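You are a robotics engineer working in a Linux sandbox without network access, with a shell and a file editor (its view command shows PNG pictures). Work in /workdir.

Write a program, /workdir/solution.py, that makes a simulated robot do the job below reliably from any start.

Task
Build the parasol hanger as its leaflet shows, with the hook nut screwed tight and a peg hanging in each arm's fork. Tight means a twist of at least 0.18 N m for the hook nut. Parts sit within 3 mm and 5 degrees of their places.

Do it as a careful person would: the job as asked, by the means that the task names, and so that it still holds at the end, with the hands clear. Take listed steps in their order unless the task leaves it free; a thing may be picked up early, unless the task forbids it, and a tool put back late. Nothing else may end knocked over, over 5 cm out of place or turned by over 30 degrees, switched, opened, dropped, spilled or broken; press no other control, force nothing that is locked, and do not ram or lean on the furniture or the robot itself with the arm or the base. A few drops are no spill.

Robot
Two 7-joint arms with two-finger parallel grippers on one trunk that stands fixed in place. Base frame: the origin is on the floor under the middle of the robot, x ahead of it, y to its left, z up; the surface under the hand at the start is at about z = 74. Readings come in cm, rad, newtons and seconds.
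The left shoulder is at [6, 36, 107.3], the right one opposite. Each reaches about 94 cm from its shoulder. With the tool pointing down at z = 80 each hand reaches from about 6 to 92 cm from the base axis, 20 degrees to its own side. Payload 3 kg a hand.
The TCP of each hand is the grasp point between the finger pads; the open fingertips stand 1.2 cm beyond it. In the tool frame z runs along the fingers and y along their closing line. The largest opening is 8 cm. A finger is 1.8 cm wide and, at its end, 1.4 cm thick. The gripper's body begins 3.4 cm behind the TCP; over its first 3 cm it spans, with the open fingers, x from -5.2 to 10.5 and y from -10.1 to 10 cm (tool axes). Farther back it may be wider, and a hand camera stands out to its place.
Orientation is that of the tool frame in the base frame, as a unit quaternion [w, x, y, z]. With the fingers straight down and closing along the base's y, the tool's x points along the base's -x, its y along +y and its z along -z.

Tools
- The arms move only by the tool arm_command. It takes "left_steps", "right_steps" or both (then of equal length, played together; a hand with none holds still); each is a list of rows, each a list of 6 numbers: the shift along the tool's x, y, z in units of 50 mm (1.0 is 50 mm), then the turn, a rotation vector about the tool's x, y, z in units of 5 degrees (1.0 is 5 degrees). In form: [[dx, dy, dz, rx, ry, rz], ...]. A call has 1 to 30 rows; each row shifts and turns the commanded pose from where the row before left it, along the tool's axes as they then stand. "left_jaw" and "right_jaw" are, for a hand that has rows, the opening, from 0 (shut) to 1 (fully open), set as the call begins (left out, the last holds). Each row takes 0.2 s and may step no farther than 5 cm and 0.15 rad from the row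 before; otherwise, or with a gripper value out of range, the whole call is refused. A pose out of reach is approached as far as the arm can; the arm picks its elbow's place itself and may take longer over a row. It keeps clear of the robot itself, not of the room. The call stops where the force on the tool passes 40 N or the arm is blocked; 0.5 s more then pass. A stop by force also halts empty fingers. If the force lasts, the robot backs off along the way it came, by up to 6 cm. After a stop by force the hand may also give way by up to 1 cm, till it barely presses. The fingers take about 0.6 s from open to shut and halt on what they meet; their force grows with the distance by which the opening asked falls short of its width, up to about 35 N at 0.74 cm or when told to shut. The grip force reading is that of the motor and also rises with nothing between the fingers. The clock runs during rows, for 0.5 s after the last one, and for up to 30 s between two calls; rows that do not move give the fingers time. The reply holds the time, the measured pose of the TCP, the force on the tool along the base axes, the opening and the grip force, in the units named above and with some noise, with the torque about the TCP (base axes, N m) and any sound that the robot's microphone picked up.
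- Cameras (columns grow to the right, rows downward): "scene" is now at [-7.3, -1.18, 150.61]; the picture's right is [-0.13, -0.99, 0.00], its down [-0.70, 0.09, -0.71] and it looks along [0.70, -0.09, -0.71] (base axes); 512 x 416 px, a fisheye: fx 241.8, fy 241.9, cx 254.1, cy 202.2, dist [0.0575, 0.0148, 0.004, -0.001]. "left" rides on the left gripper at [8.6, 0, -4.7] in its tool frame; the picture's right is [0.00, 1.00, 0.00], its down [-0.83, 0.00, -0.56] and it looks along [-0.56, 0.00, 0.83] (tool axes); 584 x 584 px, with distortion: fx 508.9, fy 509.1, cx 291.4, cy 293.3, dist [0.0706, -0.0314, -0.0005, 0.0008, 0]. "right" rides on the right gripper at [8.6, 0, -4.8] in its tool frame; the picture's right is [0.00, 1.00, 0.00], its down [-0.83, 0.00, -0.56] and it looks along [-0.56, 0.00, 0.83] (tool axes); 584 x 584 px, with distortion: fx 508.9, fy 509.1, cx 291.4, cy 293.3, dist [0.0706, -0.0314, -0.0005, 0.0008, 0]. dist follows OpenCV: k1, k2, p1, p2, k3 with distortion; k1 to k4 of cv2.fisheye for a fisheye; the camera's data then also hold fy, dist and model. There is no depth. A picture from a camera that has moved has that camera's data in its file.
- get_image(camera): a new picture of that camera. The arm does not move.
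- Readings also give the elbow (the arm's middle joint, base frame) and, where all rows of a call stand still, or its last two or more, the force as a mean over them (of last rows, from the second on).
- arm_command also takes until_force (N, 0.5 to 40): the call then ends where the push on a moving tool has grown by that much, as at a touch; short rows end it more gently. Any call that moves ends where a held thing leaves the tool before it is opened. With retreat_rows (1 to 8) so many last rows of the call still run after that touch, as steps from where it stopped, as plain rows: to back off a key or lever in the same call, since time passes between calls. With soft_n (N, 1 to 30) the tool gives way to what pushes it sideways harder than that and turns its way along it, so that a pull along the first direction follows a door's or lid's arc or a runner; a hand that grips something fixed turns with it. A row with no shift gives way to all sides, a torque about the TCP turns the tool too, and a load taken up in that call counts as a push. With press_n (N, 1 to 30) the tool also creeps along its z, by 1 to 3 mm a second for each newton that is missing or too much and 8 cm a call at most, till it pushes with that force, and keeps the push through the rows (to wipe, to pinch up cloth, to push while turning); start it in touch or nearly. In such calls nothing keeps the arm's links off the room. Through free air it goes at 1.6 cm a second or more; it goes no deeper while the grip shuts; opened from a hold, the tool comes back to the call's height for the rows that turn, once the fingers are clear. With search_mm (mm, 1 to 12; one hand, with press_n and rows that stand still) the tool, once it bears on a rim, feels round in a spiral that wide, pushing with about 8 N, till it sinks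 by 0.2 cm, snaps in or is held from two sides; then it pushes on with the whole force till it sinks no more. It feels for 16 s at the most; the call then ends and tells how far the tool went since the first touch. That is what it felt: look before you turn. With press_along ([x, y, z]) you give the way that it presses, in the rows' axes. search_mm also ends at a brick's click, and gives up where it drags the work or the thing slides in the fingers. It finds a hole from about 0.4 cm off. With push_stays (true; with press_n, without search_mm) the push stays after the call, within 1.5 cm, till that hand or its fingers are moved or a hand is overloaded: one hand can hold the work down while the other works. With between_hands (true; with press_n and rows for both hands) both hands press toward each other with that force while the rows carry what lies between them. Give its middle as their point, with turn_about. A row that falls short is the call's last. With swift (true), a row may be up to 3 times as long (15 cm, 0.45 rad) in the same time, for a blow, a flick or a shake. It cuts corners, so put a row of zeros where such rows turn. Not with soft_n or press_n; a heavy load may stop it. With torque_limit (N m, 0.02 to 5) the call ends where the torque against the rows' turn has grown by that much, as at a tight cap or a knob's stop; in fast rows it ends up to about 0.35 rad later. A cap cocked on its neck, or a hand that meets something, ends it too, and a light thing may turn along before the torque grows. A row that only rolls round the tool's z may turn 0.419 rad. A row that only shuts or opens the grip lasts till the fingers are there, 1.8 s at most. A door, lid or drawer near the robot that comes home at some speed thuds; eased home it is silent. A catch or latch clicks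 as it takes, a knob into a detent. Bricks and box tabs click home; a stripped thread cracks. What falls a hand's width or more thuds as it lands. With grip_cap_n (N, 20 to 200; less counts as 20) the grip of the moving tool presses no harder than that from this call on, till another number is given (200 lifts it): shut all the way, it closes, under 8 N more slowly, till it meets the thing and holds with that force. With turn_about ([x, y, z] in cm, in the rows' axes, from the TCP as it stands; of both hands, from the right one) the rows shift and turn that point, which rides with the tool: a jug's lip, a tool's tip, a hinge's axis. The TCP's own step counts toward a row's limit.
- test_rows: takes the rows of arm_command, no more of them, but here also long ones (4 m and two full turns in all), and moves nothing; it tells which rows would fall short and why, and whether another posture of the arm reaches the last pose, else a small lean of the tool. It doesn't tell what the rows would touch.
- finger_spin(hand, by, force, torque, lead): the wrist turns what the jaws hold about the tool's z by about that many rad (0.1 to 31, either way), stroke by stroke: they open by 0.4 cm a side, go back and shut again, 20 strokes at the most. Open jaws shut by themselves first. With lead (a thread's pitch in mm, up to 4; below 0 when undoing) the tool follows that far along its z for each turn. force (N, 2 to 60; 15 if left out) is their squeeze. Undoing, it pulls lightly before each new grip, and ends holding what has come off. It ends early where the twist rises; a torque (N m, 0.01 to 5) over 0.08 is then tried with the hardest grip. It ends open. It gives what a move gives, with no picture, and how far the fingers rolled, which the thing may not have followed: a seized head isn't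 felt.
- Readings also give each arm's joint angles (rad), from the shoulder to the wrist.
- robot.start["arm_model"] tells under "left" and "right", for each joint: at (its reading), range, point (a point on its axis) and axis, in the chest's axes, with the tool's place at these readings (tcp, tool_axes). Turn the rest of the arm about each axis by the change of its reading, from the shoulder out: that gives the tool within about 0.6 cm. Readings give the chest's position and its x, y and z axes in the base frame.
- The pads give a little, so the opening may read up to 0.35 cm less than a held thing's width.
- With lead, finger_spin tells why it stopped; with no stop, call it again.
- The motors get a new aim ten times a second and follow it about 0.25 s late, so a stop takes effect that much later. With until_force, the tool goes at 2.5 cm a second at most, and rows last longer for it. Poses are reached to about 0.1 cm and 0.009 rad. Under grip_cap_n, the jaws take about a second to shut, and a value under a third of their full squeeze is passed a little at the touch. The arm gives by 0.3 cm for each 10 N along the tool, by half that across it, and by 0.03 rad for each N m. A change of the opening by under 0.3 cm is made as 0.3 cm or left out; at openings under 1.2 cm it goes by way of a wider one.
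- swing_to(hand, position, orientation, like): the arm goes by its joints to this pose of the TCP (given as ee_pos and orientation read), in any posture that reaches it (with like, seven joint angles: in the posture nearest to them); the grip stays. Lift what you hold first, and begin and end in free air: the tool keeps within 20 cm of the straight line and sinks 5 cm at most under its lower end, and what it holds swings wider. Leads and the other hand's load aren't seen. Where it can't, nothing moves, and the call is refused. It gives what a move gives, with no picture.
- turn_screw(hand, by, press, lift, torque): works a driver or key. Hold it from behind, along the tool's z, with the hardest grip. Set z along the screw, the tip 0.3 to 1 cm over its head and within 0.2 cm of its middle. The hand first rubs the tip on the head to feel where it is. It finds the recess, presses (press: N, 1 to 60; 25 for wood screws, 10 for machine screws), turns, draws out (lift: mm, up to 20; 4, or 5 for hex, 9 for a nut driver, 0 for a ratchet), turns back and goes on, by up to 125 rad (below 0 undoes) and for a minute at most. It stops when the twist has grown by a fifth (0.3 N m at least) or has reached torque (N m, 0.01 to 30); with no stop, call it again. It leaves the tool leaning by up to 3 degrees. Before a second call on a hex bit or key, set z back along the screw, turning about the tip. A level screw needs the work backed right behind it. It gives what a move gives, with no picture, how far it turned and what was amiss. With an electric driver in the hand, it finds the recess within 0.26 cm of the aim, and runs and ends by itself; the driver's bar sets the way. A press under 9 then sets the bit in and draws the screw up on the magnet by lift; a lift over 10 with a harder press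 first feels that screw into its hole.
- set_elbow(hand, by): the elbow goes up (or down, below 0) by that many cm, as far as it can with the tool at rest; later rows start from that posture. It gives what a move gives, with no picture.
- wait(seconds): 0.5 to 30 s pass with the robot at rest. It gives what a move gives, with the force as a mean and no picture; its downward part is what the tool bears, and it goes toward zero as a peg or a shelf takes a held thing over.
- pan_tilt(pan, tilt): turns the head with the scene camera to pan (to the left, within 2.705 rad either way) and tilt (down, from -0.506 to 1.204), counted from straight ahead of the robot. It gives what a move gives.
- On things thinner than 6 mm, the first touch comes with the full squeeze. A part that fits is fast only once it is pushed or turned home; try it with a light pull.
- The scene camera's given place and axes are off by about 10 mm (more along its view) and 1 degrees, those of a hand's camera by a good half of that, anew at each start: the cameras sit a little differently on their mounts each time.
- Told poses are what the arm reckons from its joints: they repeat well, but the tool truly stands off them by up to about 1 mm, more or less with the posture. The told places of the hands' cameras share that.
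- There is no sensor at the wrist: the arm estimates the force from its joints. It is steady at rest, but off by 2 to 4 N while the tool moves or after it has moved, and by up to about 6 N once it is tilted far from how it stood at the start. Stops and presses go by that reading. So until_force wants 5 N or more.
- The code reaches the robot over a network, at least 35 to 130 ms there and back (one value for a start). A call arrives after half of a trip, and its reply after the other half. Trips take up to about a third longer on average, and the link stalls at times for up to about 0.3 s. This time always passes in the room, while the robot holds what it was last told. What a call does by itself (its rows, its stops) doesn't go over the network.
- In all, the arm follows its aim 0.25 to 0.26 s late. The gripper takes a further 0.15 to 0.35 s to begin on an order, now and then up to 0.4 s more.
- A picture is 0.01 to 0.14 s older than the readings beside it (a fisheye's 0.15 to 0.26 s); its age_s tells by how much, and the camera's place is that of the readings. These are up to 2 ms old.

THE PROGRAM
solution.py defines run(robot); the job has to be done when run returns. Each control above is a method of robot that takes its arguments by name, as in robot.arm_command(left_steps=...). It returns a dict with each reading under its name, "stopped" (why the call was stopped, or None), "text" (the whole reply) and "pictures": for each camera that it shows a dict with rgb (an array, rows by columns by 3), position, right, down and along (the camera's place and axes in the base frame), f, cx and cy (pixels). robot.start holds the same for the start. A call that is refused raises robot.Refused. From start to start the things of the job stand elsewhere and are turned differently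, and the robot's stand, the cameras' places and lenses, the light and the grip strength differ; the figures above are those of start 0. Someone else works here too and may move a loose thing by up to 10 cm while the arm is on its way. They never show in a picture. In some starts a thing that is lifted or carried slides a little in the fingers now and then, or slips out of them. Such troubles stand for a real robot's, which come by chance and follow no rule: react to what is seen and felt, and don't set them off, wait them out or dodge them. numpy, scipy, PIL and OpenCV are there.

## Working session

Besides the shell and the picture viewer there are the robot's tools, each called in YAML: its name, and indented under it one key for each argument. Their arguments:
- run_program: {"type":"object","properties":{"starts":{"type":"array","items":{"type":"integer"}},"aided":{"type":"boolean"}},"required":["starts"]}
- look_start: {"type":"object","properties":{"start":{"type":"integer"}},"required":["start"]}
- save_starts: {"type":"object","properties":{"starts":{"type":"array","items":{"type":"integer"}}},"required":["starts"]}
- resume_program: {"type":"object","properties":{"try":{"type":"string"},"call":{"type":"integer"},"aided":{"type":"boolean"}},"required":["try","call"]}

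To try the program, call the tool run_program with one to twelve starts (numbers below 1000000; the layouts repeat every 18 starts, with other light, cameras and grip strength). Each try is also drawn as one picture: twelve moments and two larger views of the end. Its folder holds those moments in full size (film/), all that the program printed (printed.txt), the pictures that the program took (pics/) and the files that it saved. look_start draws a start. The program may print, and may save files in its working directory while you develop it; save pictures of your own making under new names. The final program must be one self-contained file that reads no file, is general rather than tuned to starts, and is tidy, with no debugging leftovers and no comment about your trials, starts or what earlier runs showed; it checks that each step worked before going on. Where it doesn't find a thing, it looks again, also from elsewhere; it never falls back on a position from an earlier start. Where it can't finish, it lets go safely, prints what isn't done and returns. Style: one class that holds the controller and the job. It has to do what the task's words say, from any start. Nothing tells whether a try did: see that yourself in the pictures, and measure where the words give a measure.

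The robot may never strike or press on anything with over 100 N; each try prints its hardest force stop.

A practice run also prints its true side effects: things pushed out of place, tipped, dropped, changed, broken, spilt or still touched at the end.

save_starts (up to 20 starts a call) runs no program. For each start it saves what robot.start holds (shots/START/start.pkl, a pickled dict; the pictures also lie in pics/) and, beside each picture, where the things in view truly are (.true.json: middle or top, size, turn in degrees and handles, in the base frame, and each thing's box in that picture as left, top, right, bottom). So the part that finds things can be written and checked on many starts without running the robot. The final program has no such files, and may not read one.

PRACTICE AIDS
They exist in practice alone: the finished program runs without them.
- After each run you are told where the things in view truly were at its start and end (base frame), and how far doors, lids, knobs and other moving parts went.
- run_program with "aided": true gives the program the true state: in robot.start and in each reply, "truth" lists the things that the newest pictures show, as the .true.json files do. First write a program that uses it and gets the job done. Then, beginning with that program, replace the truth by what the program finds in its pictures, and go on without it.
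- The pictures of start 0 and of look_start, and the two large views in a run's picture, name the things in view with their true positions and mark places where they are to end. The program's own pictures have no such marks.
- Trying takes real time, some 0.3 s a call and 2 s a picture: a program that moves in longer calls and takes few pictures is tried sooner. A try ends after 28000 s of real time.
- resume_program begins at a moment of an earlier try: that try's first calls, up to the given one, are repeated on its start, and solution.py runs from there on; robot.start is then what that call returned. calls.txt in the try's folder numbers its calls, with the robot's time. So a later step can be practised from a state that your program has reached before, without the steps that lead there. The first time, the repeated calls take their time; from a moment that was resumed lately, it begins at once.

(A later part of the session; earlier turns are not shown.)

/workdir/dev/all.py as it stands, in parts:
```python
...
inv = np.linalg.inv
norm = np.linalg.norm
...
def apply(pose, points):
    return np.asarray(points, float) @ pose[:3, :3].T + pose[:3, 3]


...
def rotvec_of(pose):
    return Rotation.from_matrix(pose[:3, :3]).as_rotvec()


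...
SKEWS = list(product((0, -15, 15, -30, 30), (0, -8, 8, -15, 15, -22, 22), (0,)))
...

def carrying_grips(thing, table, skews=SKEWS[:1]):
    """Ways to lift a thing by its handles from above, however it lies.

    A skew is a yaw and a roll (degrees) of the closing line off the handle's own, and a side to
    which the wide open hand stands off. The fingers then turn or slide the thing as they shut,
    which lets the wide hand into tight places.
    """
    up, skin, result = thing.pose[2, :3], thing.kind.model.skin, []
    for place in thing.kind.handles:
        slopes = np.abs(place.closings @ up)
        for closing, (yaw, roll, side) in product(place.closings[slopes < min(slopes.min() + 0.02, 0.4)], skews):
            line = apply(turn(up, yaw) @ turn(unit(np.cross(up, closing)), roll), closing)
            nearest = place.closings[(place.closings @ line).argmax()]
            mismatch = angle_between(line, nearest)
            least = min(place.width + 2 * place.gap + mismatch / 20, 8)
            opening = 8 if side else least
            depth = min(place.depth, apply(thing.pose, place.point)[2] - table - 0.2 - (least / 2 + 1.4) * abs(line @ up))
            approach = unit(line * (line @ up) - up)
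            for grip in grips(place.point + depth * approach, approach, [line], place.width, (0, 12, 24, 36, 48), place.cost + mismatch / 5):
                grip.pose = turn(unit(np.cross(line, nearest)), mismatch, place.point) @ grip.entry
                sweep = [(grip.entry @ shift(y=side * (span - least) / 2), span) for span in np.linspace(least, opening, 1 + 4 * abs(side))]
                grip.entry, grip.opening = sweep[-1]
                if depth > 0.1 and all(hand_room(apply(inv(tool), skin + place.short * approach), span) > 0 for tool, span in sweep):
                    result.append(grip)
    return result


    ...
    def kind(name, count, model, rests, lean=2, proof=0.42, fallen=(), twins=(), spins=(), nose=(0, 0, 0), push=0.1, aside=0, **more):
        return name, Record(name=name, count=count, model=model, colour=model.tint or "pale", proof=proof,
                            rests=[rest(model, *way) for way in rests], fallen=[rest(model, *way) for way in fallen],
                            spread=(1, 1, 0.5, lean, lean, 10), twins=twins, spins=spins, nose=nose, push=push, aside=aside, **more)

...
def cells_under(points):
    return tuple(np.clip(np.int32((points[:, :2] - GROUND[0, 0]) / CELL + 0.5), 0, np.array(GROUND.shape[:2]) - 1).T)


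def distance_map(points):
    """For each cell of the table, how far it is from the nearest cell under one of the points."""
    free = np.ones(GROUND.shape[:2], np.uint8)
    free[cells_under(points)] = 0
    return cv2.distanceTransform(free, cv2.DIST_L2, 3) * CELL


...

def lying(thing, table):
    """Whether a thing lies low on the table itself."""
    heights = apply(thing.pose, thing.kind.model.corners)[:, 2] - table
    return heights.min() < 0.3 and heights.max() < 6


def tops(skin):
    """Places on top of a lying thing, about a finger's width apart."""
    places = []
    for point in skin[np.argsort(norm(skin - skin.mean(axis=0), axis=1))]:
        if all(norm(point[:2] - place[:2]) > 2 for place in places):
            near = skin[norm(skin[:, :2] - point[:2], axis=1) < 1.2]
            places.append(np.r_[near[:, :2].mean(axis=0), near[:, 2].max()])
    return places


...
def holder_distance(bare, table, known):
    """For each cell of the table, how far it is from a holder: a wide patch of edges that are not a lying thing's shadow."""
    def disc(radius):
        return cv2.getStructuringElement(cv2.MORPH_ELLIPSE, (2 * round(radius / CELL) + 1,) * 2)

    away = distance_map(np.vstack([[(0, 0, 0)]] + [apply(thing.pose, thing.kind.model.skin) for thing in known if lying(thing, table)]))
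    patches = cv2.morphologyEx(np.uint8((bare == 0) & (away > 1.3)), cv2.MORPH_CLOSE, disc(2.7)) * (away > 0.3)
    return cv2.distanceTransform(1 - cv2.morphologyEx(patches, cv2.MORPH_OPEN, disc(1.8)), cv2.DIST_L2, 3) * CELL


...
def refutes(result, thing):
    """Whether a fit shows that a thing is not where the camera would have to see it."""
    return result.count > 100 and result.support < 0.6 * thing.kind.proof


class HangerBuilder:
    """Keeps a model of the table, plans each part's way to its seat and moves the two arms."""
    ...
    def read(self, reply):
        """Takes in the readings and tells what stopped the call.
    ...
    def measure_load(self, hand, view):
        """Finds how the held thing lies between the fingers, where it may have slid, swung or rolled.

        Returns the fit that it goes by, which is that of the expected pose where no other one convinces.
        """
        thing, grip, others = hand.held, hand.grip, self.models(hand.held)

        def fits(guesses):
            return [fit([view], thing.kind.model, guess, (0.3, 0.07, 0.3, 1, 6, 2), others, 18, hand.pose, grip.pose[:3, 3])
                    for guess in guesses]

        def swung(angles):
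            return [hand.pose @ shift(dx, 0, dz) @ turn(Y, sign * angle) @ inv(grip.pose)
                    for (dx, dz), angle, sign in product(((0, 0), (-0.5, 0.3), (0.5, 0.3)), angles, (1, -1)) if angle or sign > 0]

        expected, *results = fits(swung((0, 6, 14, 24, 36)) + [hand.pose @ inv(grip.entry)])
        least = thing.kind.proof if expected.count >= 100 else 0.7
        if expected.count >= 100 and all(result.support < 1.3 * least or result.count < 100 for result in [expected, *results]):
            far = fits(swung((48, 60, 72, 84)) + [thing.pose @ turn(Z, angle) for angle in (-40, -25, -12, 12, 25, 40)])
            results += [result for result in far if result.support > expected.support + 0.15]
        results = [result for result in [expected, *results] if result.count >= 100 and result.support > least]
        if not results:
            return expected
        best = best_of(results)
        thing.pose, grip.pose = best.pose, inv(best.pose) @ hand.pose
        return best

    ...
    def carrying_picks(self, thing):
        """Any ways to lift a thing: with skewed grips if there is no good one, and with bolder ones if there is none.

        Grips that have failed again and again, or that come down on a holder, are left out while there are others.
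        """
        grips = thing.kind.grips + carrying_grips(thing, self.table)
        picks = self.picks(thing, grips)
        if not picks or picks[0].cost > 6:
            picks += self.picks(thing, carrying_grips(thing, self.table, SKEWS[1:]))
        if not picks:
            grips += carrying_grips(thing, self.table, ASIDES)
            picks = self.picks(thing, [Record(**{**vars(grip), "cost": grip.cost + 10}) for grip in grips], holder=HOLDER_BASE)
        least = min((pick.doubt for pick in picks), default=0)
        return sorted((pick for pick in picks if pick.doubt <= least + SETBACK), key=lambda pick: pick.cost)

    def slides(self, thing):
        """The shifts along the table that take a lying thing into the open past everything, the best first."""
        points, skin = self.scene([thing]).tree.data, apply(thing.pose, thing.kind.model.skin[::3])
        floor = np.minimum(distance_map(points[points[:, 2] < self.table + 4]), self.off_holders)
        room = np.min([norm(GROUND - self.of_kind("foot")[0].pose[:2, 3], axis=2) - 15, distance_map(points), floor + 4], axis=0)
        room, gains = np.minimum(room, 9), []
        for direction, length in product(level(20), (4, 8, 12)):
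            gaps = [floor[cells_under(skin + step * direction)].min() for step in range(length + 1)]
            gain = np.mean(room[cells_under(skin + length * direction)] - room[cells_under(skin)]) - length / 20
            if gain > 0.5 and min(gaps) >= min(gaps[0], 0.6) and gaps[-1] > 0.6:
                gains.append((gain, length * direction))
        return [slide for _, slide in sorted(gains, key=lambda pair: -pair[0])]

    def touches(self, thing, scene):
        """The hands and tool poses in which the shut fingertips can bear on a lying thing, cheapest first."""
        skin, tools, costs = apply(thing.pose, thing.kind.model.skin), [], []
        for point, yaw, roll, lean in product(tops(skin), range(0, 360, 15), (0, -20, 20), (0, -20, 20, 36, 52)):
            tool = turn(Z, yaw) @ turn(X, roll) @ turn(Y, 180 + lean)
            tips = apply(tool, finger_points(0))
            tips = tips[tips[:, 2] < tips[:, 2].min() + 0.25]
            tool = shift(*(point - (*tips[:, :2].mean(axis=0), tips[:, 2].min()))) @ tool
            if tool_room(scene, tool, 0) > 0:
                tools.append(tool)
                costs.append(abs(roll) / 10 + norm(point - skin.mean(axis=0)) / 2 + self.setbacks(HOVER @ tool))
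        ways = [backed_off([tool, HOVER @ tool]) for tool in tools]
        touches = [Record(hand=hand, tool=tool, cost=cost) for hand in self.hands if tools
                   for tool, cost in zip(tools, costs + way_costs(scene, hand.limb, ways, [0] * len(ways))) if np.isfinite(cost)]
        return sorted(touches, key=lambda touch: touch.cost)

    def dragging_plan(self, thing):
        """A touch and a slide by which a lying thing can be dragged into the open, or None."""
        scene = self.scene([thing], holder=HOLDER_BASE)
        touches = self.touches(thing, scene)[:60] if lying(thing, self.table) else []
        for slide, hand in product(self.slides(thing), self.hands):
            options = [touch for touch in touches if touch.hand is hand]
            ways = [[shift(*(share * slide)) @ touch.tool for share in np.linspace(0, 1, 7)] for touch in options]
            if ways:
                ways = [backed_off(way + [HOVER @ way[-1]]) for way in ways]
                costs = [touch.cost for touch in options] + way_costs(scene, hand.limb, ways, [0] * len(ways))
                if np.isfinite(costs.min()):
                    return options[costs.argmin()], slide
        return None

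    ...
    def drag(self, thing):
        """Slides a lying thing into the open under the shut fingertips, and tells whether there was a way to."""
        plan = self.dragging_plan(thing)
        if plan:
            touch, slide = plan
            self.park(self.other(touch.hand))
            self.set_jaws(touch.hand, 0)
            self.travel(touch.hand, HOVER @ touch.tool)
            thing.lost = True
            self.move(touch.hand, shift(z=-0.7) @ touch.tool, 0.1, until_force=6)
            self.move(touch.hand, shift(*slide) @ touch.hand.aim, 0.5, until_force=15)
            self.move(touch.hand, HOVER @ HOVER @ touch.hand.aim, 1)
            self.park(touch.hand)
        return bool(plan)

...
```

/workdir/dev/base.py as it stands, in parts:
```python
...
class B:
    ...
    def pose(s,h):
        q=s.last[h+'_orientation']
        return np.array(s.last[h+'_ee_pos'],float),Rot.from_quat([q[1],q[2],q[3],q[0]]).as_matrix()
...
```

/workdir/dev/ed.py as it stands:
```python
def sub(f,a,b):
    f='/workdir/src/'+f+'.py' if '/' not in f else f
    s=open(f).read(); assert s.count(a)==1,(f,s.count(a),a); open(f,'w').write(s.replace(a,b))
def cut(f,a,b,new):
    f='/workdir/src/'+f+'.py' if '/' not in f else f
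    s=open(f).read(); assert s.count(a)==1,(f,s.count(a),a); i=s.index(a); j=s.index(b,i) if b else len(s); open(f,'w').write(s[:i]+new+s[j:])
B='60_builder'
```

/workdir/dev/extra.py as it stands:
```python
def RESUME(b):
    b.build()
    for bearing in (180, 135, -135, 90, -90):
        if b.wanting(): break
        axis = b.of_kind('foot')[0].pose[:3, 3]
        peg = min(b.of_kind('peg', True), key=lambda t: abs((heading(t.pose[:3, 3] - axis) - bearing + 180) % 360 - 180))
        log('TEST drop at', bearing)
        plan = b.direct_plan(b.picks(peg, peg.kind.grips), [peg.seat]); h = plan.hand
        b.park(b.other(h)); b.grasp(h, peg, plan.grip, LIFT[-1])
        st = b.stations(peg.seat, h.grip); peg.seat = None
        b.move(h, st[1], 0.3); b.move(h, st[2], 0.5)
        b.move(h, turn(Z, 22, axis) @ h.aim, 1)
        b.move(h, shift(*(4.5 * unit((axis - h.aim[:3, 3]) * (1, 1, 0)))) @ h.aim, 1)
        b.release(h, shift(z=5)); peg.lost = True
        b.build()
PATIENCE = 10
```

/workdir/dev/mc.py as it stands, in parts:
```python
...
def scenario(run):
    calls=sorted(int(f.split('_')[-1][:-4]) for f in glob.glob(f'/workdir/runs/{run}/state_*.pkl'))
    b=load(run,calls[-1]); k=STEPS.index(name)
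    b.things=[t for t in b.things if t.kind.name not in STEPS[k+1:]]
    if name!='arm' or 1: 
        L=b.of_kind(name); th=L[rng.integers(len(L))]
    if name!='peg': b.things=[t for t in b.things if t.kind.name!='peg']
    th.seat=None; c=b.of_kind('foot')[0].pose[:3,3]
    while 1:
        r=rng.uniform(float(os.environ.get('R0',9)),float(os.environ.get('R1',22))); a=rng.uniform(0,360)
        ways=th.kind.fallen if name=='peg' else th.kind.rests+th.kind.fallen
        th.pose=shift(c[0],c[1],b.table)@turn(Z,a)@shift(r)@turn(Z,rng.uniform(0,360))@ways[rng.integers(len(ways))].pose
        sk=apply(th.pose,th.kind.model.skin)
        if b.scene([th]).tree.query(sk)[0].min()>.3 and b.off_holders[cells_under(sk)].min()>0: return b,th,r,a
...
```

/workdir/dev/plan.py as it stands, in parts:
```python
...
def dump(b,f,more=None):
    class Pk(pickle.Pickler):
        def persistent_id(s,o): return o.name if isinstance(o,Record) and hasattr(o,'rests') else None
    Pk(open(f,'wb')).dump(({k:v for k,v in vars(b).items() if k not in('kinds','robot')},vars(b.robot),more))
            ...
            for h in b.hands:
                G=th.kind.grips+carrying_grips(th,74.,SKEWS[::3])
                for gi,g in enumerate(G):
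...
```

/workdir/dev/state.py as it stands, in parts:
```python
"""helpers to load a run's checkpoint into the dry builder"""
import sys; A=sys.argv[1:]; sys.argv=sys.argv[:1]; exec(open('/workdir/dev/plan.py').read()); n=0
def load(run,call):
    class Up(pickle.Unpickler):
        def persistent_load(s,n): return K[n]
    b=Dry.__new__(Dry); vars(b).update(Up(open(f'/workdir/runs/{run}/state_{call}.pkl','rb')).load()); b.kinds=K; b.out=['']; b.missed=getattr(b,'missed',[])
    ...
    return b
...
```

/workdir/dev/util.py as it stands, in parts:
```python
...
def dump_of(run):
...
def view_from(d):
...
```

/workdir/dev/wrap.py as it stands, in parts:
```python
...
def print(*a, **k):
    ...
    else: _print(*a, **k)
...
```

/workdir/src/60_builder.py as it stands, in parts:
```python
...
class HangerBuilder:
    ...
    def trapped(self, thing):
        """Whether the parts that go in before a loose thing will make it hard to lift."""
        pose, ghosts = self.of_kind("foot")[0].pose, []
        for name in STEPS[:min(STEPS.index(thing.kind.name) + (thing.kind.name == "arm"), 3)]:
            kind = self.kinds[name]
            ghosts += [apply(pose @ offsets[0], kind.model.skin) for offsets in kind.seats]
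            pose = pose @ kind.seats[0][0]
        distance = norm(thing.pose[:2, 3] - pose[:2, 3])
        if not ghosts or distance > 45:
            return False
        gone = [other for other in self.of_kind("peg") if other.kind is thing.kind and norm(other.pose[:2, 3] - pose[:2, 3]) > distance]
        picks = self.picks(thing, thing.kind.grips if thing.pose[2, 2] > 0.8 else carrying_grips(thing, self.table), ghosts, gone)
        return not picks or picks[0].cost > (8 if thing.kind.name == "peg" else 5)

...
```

View /workdir/runs/028_start91/film.png

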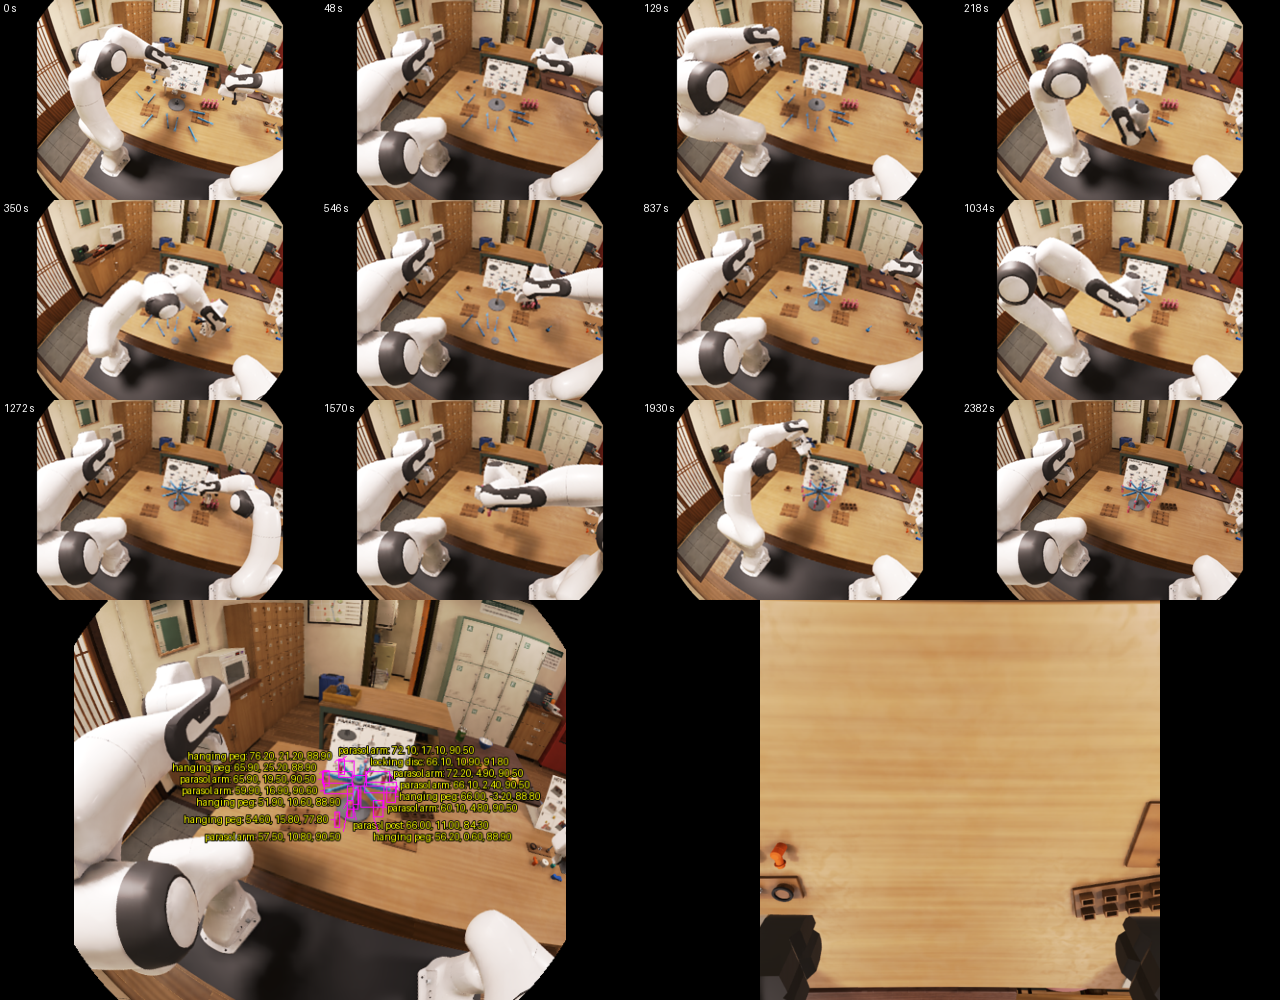

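```bash
cd /workdir; export OMP_NUM_THREADS=1 OPENBLAS_NUM_THREADS=1; cat > /tmp/e.py <<'E'
exec(open('/workdir/dev/ed.py').read())
R='45_room'
cut(R,"def lying(thing, table):","def tops(skin):","")
sub(R,'"""Places on top of a lying thing, about','"""Places on top of a thing, about')
sub(R,'''    away = distance_map(np.vstack([[(0, 0, 0)]] + [apply(thing.pose, thing.kind.model.skin) for thing in known if lying(thing, table)]))
''','''    skins = [apply(thing.pose, thing.kind.model.skin) - (0, 0, table) for thing in known]
    away = distance_map(np.vstack([[(0, 0, 0)]] + [skin for skin in skins if skin[:, 2].min() < 0.3 and skin[:, 2].max() < 6]))
''')
sub(B,"(0, -20, 20), (0, -20, 20, 36, 52)):","(0, -20, 20), (0, -20, 20, 36, 52, 70, 85)):")
sub(B,'''        touches = self.touches(thing, scene)[:60] if lying(thing, self.table) else []
''','''        in_holder = self.off_holders[cells_under(apply(thing.pose, [thing.kind.model.middle]))] == 0
        touches = [] if in_holder else self.touches(thing, scene)[:60]
''')
sub(B,"that take a lying thing into","that take a thing into")
sub(B,"can bear on a lying thing,","can bear on a thing,")
sub(B,"by which a lying thing can be dragged","by which a thing on the table can be dragged")
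sub(B,'"""Slides a lying thing into the open','"""Slides a thing into the open')
sub('/workdir/dev/mc.py',"ways=th.kind.fallen if name=='peg' else","ways=(th.kind.rests if os.environ.get('UP') else th.kind.fallen) if name=='peg' else")
E
python /tmp/e.py; R="026_start70 026_start77 026_start85 026_start87 026_start91"; (UP=1 R1=19 timeout 570 python dev/mc.py peg 30 0 $R > /tmp/o1 2>&1 &  R1=17 timeout 570 python dev/mc.py disc 20 0 $R > /tmp/o2 2>&1; wait); cat /tmp/o1 /tmp/o2
```

```text
2.2333104610443115
0 NO none(0 touches, 22 slides) r 12 a 15 axis rel 345 6s
1 NO none(1 touches, 7 slides) r 17 a 329 axis rel 31 7s
2 NO none(0 touches, 10 slides) r 14 a 337 axis rel 23 7s
4 NO none(0 touches, 21 slides) r 12 a 152 axis rel 208 5s
5 NO none(0 touches, 14 slides) r 10 a 241 axis rel 119 5s
6 NO none(0 touches, 23 slides) r 13 a 359 axis rel 1 6s
7 ok l12/71 r 16 a 234 axis rel 126 6s
8 NO none(0 touches, 15 slides) r 10 a 260 axis rel 100 5s
9 NO none(0 touches, 27 slides) r 12 a 175 axis rel 185 6s
10 ok l12/70 r 13 a 206 axis rel 154 8s
12 NO none(0 touches, 21 slides) r 11 a 224 axis rel 136 5s
14 NO none(0 touches, 19 slides) r 10 a 121 axis rel 239 6s
15 NO none(0 touches, 27 slides) r 10 a 146 axis rel 214 6s
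17 NO none(0 touches, 19 slides) r 11 a 339 axis rel 21 7s
18 NO none(0 touches, 7 slides) r 15 a 334 axis rel 26 6s
20 NO none(0 touches, 1 slides) r 19 a 342 axis rel 18 6s
21 ok l12/70 r 17 a 179 axis rel 181 4s
22 NO none(0 touches, 7 slides) r 13 a 264 axis rel 96 4s
23 ok l12/70 r 18 a 41 axis rel 319 7s
24 NO none(0 touches, 2 slides) r 19 a 5 axis rel 355 7s
25 NO none(0 touches, 1 slides) r 19 a 345 axis rel 15 5s
27 NO none(0 touches, 17 slides) r 11 a 289 axis rel 71 5s
29 NO none(0 touches, 6 slides) r 9 a 264 axis rel 96 5s
0 0 0.0
9 10 0.0
12 8 4.0
15 7 5.0
18 5 2.0
1.708144187927246
0 NO none(0 touches, 4 slides) r 16 a 12 axis rel 348 37s
2 ok l12/52 r 14 a 138 axis rel 222 32s
5 ok l12/36 r 14 a 122 axis rel 238 26s
6 ok l12/36 r 12 a 54 axis rel 306 30s
8 NO none(0 touches, 6 slides) r 13 a 344 axis rel 16 24s
9 ok l12/52 r 12 a 223 axis rel 137 28s
12 ok l12/28 r 16 a 41 axis rel 319 34s
13 NO none(0 touches, 1 slides) r 16 a 348 axis rel 12 28s
14 NO none(0 touches, 2 slides) r 16 a 353 axis rel 7 29s
15 ok l12/20 r 16 a 173 axis rel 187 34s
16 NO r4/41 r4/20 none(0 touches, 0 slides) r 15 a 332 axis rel 28 88s
0 0 0.0
9 4 4.0
12 8 7.0
15 8 4.0
18 0 0.0
```

```bash
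cd /workdir; rm dev/extra.py; dev/lg 026_start85 131 142 175 | grep -v swing; echo ...; dev/lg 026_start85 183 256 175 | grep -v -E "swing|_jaw': (1.0|np|0\.[1-9])|\{'uf': 10\}" | grep -v -E '^ #[0-9]+ [0-9.]+ [lr] [0-9]+ \['
```

```text
> grasp right nut[85.82 -19.34 75.81|-99.5 -9.9 92.4] grip[0.22 -1.23 6.68|-90.0 0.0 -1.9] [0.00 0.00 7.00|0.0 0.0 0.0]
 #132 306.9 r 1 {'right_jaw': np.float64(0.15625)} [27.98, -50.01, 115.97] F [-0.8, -0.7, -2.6] Tz -0.02 w 1.19 
 = measure nut[85.82 -19.34 75.81|-99.5 -9.9 92.4] -> fit[85.84 -19.52 75.83|-99.7 -11.0 91.9] sup 0.71 n319
 #138 317.1 r 1 [79.11, -19.53, 80.15] F [-3.4, -2.2, -0.4] Tz -0.11 w 1.19 
 #139 319.5 r 9 {'uf': 8} [79.05, -19.52, 75.95] F [-0.9, -2.9, -0.6] Tz 0.04 w 1.19 
 #140 320.8 r 1 {'right_jaw': 0.0} [79.07, -19.58, 76.11] F [-1.1, -2.8, 3.2] Tz 0.07 w 0.0 
 #141 322.0 r 1 {'right_jaw': np.float64(0.15625)} [79.04, -19.59, 75.87] F [-0.8, -3.8, -0.2] Tz 0.07 w 1.19 
 #142 323.3 r 3 [78.98, -19.54, 82.85] F [-0.6, -2.8, -0.6] Tz 0.18 w 1.19 
!!! Mishap: the nut was missed by the fingers
CHECKPOINT 142
...
> take_stock (10)
 STOCK table 74.09 leaflet[89.75 -7.78 74.09|0.0 0.0 -3.4] foot[71.07 -8.90 74.12|-0.0 -0.2 91.1] arm[49.19 -27.19 74.05|1.0 -0.3 75.3] arm[65.28 8.12 74.95|-0.1 -0.3 90.0] ar
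CHECKPOINT 186
> clear_way
> restage (13)
 = direct_plan (13) -> None 1.0s
 = passing_plan (13) -> None 0.6s
 = direct_plan (13) -> plan(nut[85.93 -19.54 75.81|-99.6 -12.0 90.0] right [0.39 -0.88 0.82|-0.0 -87.9 -66.0] cost 13.5 None) 1.2s
> grasp right nut[85.93 -19.54 75.81|-99.6 -12.0 90.0] grip[0.39 -0.88 0.82|-0.0 -87.9 -66.0] [0.00 0.00 7.00|0.0 0.0 0.0]
 = measure nut[85.93 -19.54 75.81|-99.6 -12.0 90.0] -> fit[85.80 -19.77 75.73|-99.3 -6.4 89.1] sup 0.56 n400
!!! Mishap: the nut needs another grip than was planned
CHECKPOINT 192
> clear_way
> restage (18)
 = direct_plan (18) -> None 2.0s
 = passing_plan (18) -> plan(nut[85.76 -19.78 75.81|-99.3 -6.4 89.1] right [0.34 -1.05 0.81|-180.0 80.1 -72.0] cost 18.5 ('[0.00 0.00 6.65|180.0 0.0 180.0]', '[52.00 10.33 86.
> grasp right nut[85.76 -19.78 75.81|-99.3 -6.4 89.1] grip[0.34 -1.05 0.81|-180.0 80.1 -72.0] [0.00 0.00 7.00|0.0 0.0 0.0]
 = measure nut[85.76 -19.78 75.81|-99.3 -6.4 89.1] -> fit[85.96 -19.76 75.88|-100.9 -11.7 90.6] sup 0.57 n329
 #200 483.3 r 9 {'uf': 8} [85.0, -19.55, 76.77] F [-1.0, -1.4, -0.4] Tz 0.14 w 6.19 
 #201 485.0 r 1 {'right_jaw': 0.0} [84.99, -19.54, 76.77] F [-0.8, -1.4, -0.4] Tz 0.14 w 3.23 
> hand_over right (54)
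 = passing_plan (1) -> plan(nut[85.91 -19.30 82.74|-95.7 -7.1 120.4] right [0.34 -1.05 0.81|-180.0 80.1 -72.0] cost 0.0 ('[0.00 0.00 6.65|180.0 0.0 180.0]', '[52.00 10.33 86.7
 = measure_load nut[52.04 10.28 86.78|-38.3 -11.5 -13.8] -> fit[51.95 10.12 86.80|-30.8 -8.4 -15.9] sup 0.05 n237
> grasp left nut[52.04 10.28 86.78|-38.3 -11.5 -13.8] grip[0.00 0.00 6.65|180.0 0.0 180.0] [-0.03 4.47 5.39|0.0 0.0 0.0]
 = measure nut[52.06 10.25 86.78|-38.3 -11.5 -13.8] -> fit[52.16 10.12 86.91|-41.3 -3.0 -6.9] sup 0.16 n255
!!! Mishap: the nut is not where it was
 = passing_plan (1) -> plan(nut[52.06 10.25 86.78|-38.3 -11.5 -13.8] right [0.34 -1.05 0.81|-180.0 80.1 -72.0] cost 0.0 ('[0.00 0.00 6.65|180.0 0.0 180.0]', '[52.00 -9.67 86.7
 = measure_load nut[52.02 -9.57 86.76|-38.5 -11.6 -13.9] -> fit[51.95 -9.60 86.80|-32.7 -8.7 -16.2] sup 0.05 n229
> grasp left nut[52.02 -9.57 86.76|-38.5 -11.6 -13.9] grip[0.00 0.00 6.65|180.0 0.0 180.0] [-0.01 4.50 5.36|0.0 0.0 0.0]
 = measure nut[52.02 -9.55 86.75|-38.5 -11.6 -13.9] -> fit[52.13 -9.62 86.89|41.5 4.9 174.1] sup 0.16 n269
!!! Mishap: the nut is not where it was
 = passing_plan (1) -> plan(nut[52.02 -9.55 86.75|-38.5 -11.6 -13.9] right [0.34 -1.05 0.81|-180.0 80.1 -72.0] cost 0.0 ('[0.00 0.00 6.65|180.0 0.0 180.0]', '[52.00 0.33 86.76
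 = measure_load nut[52.01 0.26 86.74|-38.5 -11.5 -14.0] -> fit[51.96 0.26 86.76|-32.2 -9.1 -15.8] sup 0.06 n242
> grasp left nut[52.01 0.26 86.74|-38.5 -11.5 -14.0] grip[0.00 0.00 6.65|180.0 0.0 180.0] [-0.00 4.50 5.37|0.0 0.0 0.0]
 = measure nut[52.02 0.23 86.73|-38.5 -11.6 -13.9] -> fit[52.09 0.24 86.90|-40.2 -4.8 -8.7] sup 0.12 n266
!!! Mishap: the nut is not where it was
 = passing_plan (1) -> plan(nut[52.02 0.23 86.73|-38.5 -11.6 -13.9] right [0.34 -1.05 0.81|-180.0 80.1 -72.0] cost 0.0 ('[0.00 0.00 6.65|180.0 0.0 180.0]', '[44.00 -9.67 86.76
 = measure_load nut[44.03 -9.65 86.76|-38.5 -11.6 -13.9] -> fit[43.56 -9.66 87.04|-50.3 8.8 -34.4] sup 0.34 n201
!!! Mishap: the nut cannot be passed to the other hand
CHECKPOINT 237
> put_aside right
> set_down right (54)
 = measure_load nut[34.40 7.99 82.53|-83.3 -13.8 -33.1] -> fit[34.32 8.13 82.34|-86.0 -15.7 -31.5] sup 0.44 n221
 = line_up right -> seat[34.38 8.01 75.58|-83.4 -14.0 -32.9] 2.9s
 #244 592.2 r 11 {'uf': 8} [34.86, 7.86, 78.33] F [0.3, -2.2, 0.2] Tz 0.04 w 3.23 
 #245 595.0 r 11 {'uf': 6} [34.91, 7.86, 76.77] F [-1.6, -2.5, -1.4] Tz 0.0 w 3.23 
> release right [0.00 0.00 7.00|0.0 0.0 0.0]
> confirm nut[34.46 7.99 75.47|-83.5 -14.2 -32.7] 
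 = measure nut[34.46 7.99 75.47|-83.5 -14.2 -32.7] -> fit[34.97 8.01 75.92|-99.1 -13.8 -31.9] sup 0.46 n312
!!! Mishap: the nut did not stay where it was put
CHECKPOINT 249
> survey
```

```bash
cd /workdir; export OMP_NUM_THREADS=1 OPENBLAS_NUM_THREADS=1; cat dev/mfits.py | head -30; python - <<'E'
exec(open('/workdir/dev/util.py').read())
exec(open('/workdir/dev/all.py').read())
import glob
# how far held things lay off the expected pose, in the tool's frame
for f in sorted(glob.glob('/workdir/runs/02[456]_start*/dump.pkl')):
    run=f.split('/')[-2]; d=dump_of(run)
    for x in d['fits']:
        if x['held']:
            T=d['views'][x['views'][0]]['tool']; D=inv(T)@x['pose']@inv(x['before'])@T; rv=np.degrees(rotvec_of(D))
            if x['kind']=='nut' and (norm(rv)>15 or x['support']<.33): print(run,x['call'],x['kind'],rv.round(),D[:3,3].round(1),round(x['support'],2))
E
```

```text
"""mfits.py RUN:CALL[h|p]... : whole pictures with the fits drawn in"""
exec(open('/workdir/dev/util.py').read())
import os; K=make_kinds(); ims=[]
for a in sys.argv[1:]:
    run,c=a.split(':'); run=run.replace('_','_start'); d=dump_of(run)
    for f in d['fits']:
        if str(f["call"])+("h" if f["held"] else "p")==c:
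            v=view_from(d['views'][f['views'][0]]); m=K[f['kind']].model
            im=overlay(v,[(m,f['pose'])],margin=int(os.environ.get("M",150)),others=[(K[k].model,T) for k,T in f['others']],size=int(os.environ.get("S",400)))
            cv2.putText(im,'%s %s %.2f'%(a,f['kind'],f['support']),(5,20),0,.6,(0,255,255),2); ims.append(im)
sheet(ims,'/workdir/v/a.png',int(os.environ.get("C",4)))
024_start39 638 nut [-0.  2. -0.] [-0.2 -0.   0.1] 0.23
024_start46 208 nut [ 2. -0. -1.] [ 0.2 -0.1  0. ] 0.3
024_start46 225 nut [ 1. -1. -2.] [ 0.2 -0.1  0. ] 0.29
024_start48 520 nut [-0.  1.  0.] [-0.1  0.   0. ] 0.26
025_start55 619 nut [-0.  9. -1.] [-0.1  0.1  0.6] 0.27
025_start55 635 nut [-0. 23.  0.] [-0.5  0.   1.1] 0.55
025_start55 710 nut [ 0. -0.  0.] [-0.   0.1  0. ] 0.25
025_start55 861 nut [0. 1. 0.] [-0.2  0.1  0. ] 0.27
025_start65 459 nut [ 0.  1. -0.] [-0.   0.  -0.2] 0.28
025_start67 190 nut [ 1.  6. -5.] [-0.2 -0.   0. ] 0.1
025_start67 205 nut [  3.   1. -26.] [-0.1  0.1  0.1] 0.46
025_start67 733 nut [0. 0. 1.] [ 0.   0.  -0.1] 0.23
025_start69 211 nut [-0.  2. -1.] [ 0.   0.  -0.2] 0.3
026_start70 519 nut [ -2. -24.   5.] [ 0.9 -0.   0.1] 0.38
026_start70 541 nut [-0. -3. -1.] [ 0.2  0.  -0. ] 0.33
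026_start85 207 nut [-0. -8.  1.] [ 0.3  0.1 -0.2] 0.05
026_start85 217 nut [-0. -6.  2.] [ 0.1  0.1 -0.1] 0.05
026_start85 227 nut [-0. -7.  1.] [ 0.1  0.  -0.1] 0.06
026_start85 237 nut [-5.  2. 31.] [-0.2  0.1 -0.2] 0.34
026_start85 647 nut [-0.  1. -0.] [ 0.  -0.  -0.3] 0.27
026_start88 562 nut [ -1. -32.   5.] [0.9 0.1 0.4] 0.43
026_start88 567 nut [-0. -0. -0.] [-0.1  0.   0. ] 0.1
026_start88 648 nut [-0. -2. -1.] [-0.6  0.1  0.6] 0.21
026_start88 664 nut [-0.  4.  1.] [-0.2  0.1  0. ] 0.27
```

```bash
cd /workdir; export OMP_NUM_THREADS=1 OPENBLAS_NUM_THREADS=1; S=380 python dev/mfits.py 026_85:207h 026_85:237h 026_85:212p 026_70:519h 026_70:541h 026_88:562h 026_88:567h 026_88:648h
```

```text
(no output)
```

View /workdir/v/a.png

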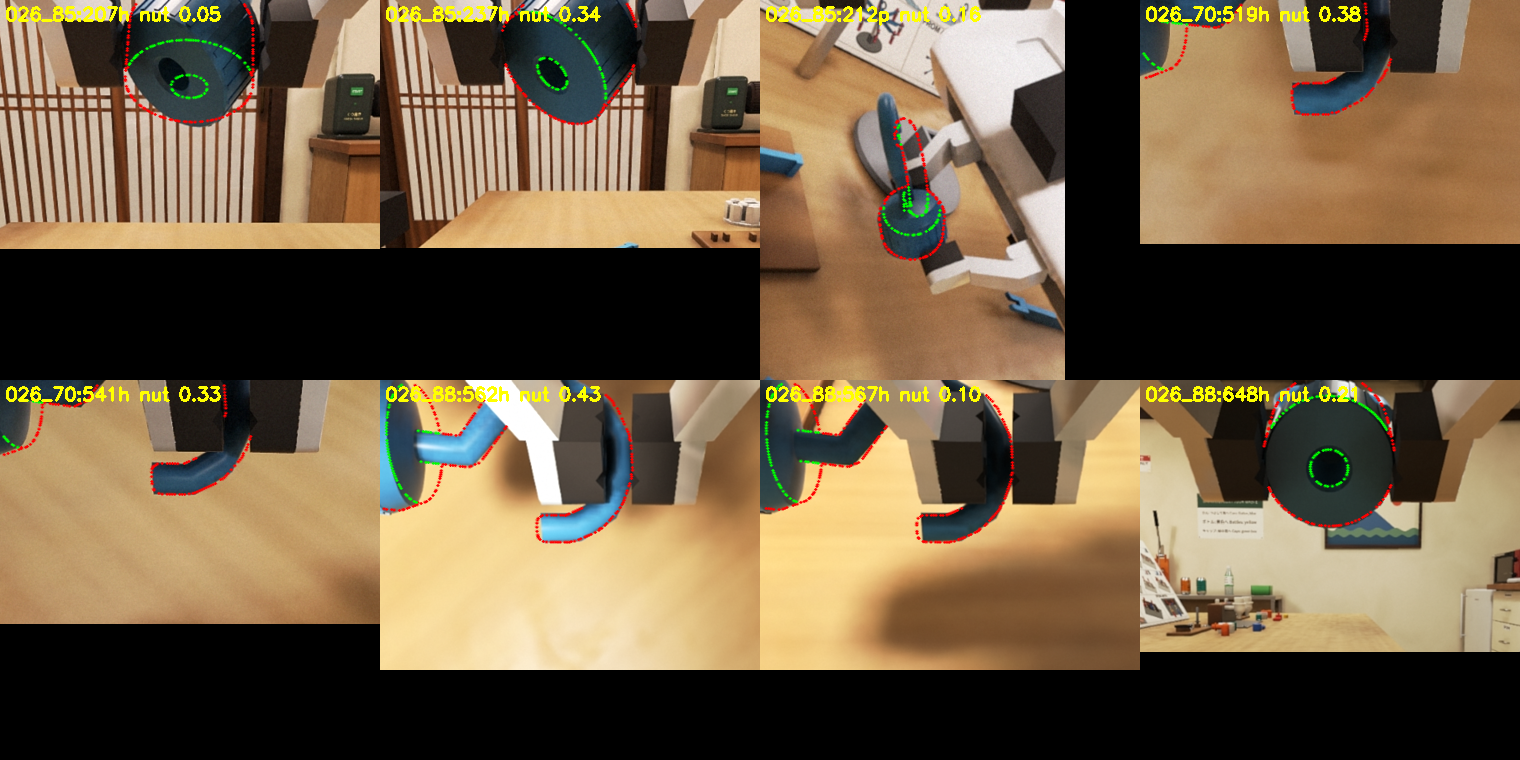

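```bash
cd /workdir; export OMP_NUM_THREADS=1 OPENBLAS_NUM_THREADS=1; cat > /tmp/e.py <<'E'
exec(open('/workdir/dev/ed.py').read())
sub(B,'''        results = [result for result in [expected, *results] if result.count >= 100 and result.support > least]
''','''        least = min(least, expected.support + 0.15) if refutes(expected, thing) else least
        results = [result for result in [expected, *results] if result.count >= 100 and result.support > least]
''')
E
python /tmp/e.py; cat > /tmp/a.py <<'E'
exec(open('/workdir/dev/state.py').read()); exec(open('/workdir/dev/util.py').read())
b=load('026_start85',237); h=b.hands[1]; d=dump_of('026_start85')
for f in d['fits']:
    if f['held'] and f['call'] in (207,217,227,237):
        V=d['views'][f['views'][0]]; v=view_from(V); h.pose=V['tool']; h.held.pose=f['before']; h.grip.pose=inv(f['before'])@h.pose
        r=HangerBuilder.measure_load(b,h,v); print(f['call'],round(r.support,2),r.count,np.degrees(rotvec_of(inv(h.pose)@r.pose@inv(f['before'])@h.pose)).round())
E
python /tmp/a.py; grep -E -B12 '!!!' runs/026_start77/log.txt | cut -c1-190 | tail -12
```

```text
1.2436232566833496
207 0.29 205 [-6.  0. 29.]
217 0.29 201 [-5.  2. 31.]
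227 0.3 206 [-5.  0. 29.]
237 0.34 202 [-5.  2. 31.]
   #530 986.9 arm_c r 1 {'right_jaw': np.float64(0.445)} [57.3, 0.23, 96.39] F [-0.4, -0.5, -1.5] Tz 0.01 w 3.54   
   #531 989.4 swing r   [53.71, -19.04, 94.25] F [-1.3, 0.6, -0.3] Tz 0.06 w 3.54   dq 0.01
   #532 991.1 swing r   [42.69, -33.84, 90.75] F [-1.6, -0.2, -1.1] Tz 0.07 w 3.54   dq 0.01
   #533 992.1 arm_c r 2  [42.68, -33.84, 86.75] F [-2.7, -1.9, 0.2] Tz 0.12 w 3.54   
   #534 994.6 arm_c r 9 {'until_force': 10} [42.71, -33.81, 82.81] F [-0.1, -1.1, 1.5] Tz 0.17 w 3.54   
   #535 995.8 wait r   [42.7, -33.81, 82.81] F [-0.1, -1.0, 1.6] Tz 0.17 w 3.54   
   #536 pic right
 = measure arm[44.84 -33.26 75.37|92.1 1.7 -136.8] -> fit[44.86 -33.28 75.51|91.0 1.1 -136.8] sup 0.97 n330 sd [0.01 0.01 0.05 1.13 1.22 0.08] 0.5s
   #537 998.1 arm_c r 1  [42.75, -33.93, 79.87] F [0.0, -1.3, -0.5] Tz 0.08 w 3.54   
   #538 1000.7 arm_c r 9 {'until_force': 8} [42.78, -33.85, 76.14] F [-0.5, -0.3, 1.1] Tz 0.05 w 3.54 stopped in row 9 (right hand): the force on the tool changed by as much as was asked; th
   #539 1002.0 arm_c r 3  [42.76, -33.9, 82.56] F [-0.4, -0.9, 0.5] Tz 0.0 w 3.54   
!!! Mishap: the arm was missed by the fingers
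```

```bash
cd /workdir; export OMP_NUM_THREADS=1 OPENBLAS_NUM_THREADS=1; cat > /tmp/e.py <<'E'
exec(open('/workdir/dev/ed.py').read())
K='38_kinds'
sub(K,"def carrying_grips(thing, table, skews=SKEWS[:1]):","def carrying_grips(thing, skews=SKEWS[:1]):")
sub(K,'''    up, skin, result = thing.pose[2, :3], thing.kind.model.skin, []
''','''    up, skin, result = thing.pose[2, :3], thing.kind.model.skin, []
    floor = min(thing.kind.model.corners @ up)
''')
sub(K,"apply(thing.pose, place.point)[2] - table - 0.2","place.point @ up - floor - 0.2")
s=open('/workdir/src/60_builder.py').read()
s=s.replace("carrying_grips(thing, self.table)","carrying_grips(thing)").replace("carrying_grips(thing, self.table, ","carrying_grips(thing, ")
open('/workdir/src/60_builder.py','w').write(s)
sub('/workdir/dev/plan.py',"carrying_grips(th,74.,","carrying_grips(th,")
E
python /tmp/e.py; grep -n "carrying_grips" src/*.py | cut -c1-170; grep -n "all.py" dev/det.py dev/util.py; python dev/plan.py; (python dev/plan.py 0 1 2 3 4 5 6 7 8 > /tmp/o1 2>&1 & python dev/plan.py 9 10 11 12 13 14 15 16 17 > /tmp/o2 2>&1; wait); cat /tmp/o1 /tmp/o2
```

```text
src/38_kinds.py:35:def carrying_grips(thing, skews=SKEWS[:1]):
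src/60_builder.py:447:        grips = thing.kind.grips + carrying_grips(thing)
src/60_builder.py:450:            picks += self.picks(thing, carrying_grips(thing, SKEWS[1:]))
src/60_builder.py:452:            grips += carrying_grips(thing, ASIDES)
src/60_builder.py:512:        picks = self.picks(thing, thing.kind.grips if thing.pose[2, 2] > 0.8 else carrying_grips(thing), ghosts, gone)
dev/util.py:3:exec(compile(''.join(open(f).read() for f in sorted(glob.glob('/workdir/src/*.py'))),'/workdir/dev/all.py','exec')); open('/workdir/dev/all.py','w').write(''.join(open(f).read() for f in sorted(glob.glob('/workdir/src/*.py'))))
1.3635337352752686
Still running in the background as job /tmp/bash_jobs.1000/8fedc27f2cd1 (pid 9071).
```

```bash
cat /tmp/o1 /tmp/o2 | cut -c1-230
```

```text
1.508629560470581
0  arR1* peR4* arL2* diL1* poL0 huL5 arR0 arR0 arL0 arR0 arR0 arR0 arL1 arL1 diL3 nuL>1 peR0 peR1 peR0 peR3 peR3 peR5 peR5 peR13 102s short 0
1  diL2* arR2* huL~9* poL1 huL3 arL0 arL0 arL0 arR0 arL0 arL1 arR0 arL1 diR3 nuL>2* nuL1 peR1 peR0 peR1 peR3 peR6 peR4 peL7 peR1* peL1 137s short 0
2  arL1* diL2* arL2* nuR4* arL>5* poL0 huL4 arL0 arL0 arR0 arR0 arL0 arR0 arL0 arL3* arL>1 diL3 nuR>1 peR1 peR0 peR1 peR1 peR3 peR3 peR5 peR4 269s short 0
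3  arR2* diR7* arL~7* nuL>~6* arL~17* poL0 huR3 arL0 arL0 arL0 arR0 arR0 arL0 arL1 arR2 diL3 nuR0 peR1 peR0 peR1 peR2 peR4 peR4 peR4* peL4 peR6* peL7 160s short 0
4  arR1* arR4* nuR>2* arL3* diR4* poL0 huL3 arR0 arR0 arR0 arL0 arL0 arR0 arR1 arR5* arR1 diL3 nuR0 peR1 peR0 peR1 peR1 peR4 peR2 peR4 peR6 106s short 0
5  arL1* arR1* arL2* arR3* nuL5* arL2* poL0 huL3 arL0 arR0 arL0 arR0 arL0 arL0 arL0 arR2*d arL>2 diL4 nuL0 peR1 peR0 peR1 peR0 peR2 peR1 peR2 peR1 128s short 0
6  arR2* arL2* nuL>1* peR5* peR5* peR5* poL2 huL3 arR0 arL0 arL0 arR0 arR0 arR0 arR1 arL3 diL3 nuR0 peR0 peR0 peL0 peR1 peR1 peR2 peR2 peR7 113s short 0
7  arL1* arL5* arR~6* arL~13* poL0 huL3 arL0 arR0 arL0 arR0 arL0 arR0 arR1 arR2 diL3 nuL4* nuR>1 peR1 peR1 peR1 peR2 peR3 peR3 peR7 peR7 141s short 0
1.2632391452789307
9  arL1* arL2* peR5* arL~9* poL0 huL3 arL0 arL0 arL0 arR0 arL0 arL0 arL0 arR0 diL4 nuL>1 peL0 peR1 peR1 peR5 peR4 peR6 peR9 peR7* peL1 120s short 0
10  diL1* arL2* nuR4* poL0 huR3 arR0 arL0 arR0 arL0 arR0 arL0 arL1 arR>5 diL3 nuR>1 peR1 peR0 peR1 peR1 peR2 peR2 peR3 peR2 107s short 0
11  diR1* arL2* arL4* poL0 huL3 arL0 arL0 arL0 arR0 arL0 arR0 arL0 arL2 diR3 nuL>1 peR1 peR0 peR1 peR1 peR2 peR2 peR2 peR1 86s short 0
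12  arL1* arL1* arR~10* poL0 huL5 arL0 arL0 arR0 arL0 arR0 arR0 arL0 arR2 diL3 nuL>1 peR1 peR0 peR1 peR0 peR3 peR5 peR9 peR2* peR1 95s short 0
13  arL1* arL2* arL3* nuR>~9* diL17* poL1 huL3 arR0 arR0 arL0 arR0 arR0 arR1 arR2 arR4d diL3 nuL1* nuR0 peR1 peR0 peR1 peR1 peR5 peR5 peR6 peR12 192s short 0
14  diR3* arR2* arL4* poL1 huL3 arR0 arR0 arL0 arL0 arL0 arL1 arL1 arR4 diR3 nuL>1 peR1 peR0 peR1 peR1 peR3 peR3 peR6 peR12 83s short 0
15  diR1* arR2* arR2* nuL>5* arL4* peR5* poL0 arR5* huL3 arR0 arL0 arR0 arR0 arR0 arR0 arR0 arR1 diR3 nuL0 peL0 peR1 peR1 peR4 peR4 peR4 peR6 peR6 131s short 0
16  arR1* diL2* arL3* peR5* arR3* arL7* poL0 nuL~27* huL3 arL0 arL0 arR0 arL0 arR0 arL0 arL0 arR2* arL0 diR3 nuL>1 peR0 peR1 peR0 peR5 peR6 peR6 peR6 peR6* peL1 219s short 0
17  diL1* arR2* arR3* arR5* nuL3* poL0 huL3 arR0 arR0 arR0 arL0 arR0 arL0 arL0 arR1 diL3 nuL>1 peR1 peR0 peR1 peR1 peR2 peR1 peR1 peR2 116s short 0
```

```bash
cd /workdir; export OMP_NUM_THREADS=1 OPENBLAS_NUM_THREADS=1; for i in $(seq 1 30); do [ -f /tmp/bash_jobs.1000/8fedc27f2cd1/rc ] && break; sleep 5; done; tail -1 /tmp/o1; sed -i 's/picks\[0\].cost > (8 if thing.kind.name == "peg" else 5)/picks[0].cost > (8 if thing.kind.name == "peg" else 3.5)/' src/60_builder.py; grep -c 'else 3.5' src/60_builder.py; cp -r src dev/src_029; dev/build.sh 5000; python -c "import ast;ast.parse(open('solution.py').read())"
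```

```text
8  arR1* arR1* poL0 huL3 arR0 arR0 arL0 arL0 arR0 arL0 arR0 arL1 diR3 nuL5* nuR>1 peR1 peR0 peR1 peR1 peR3 peR3 peR3 peR6 84s short 0
1
```

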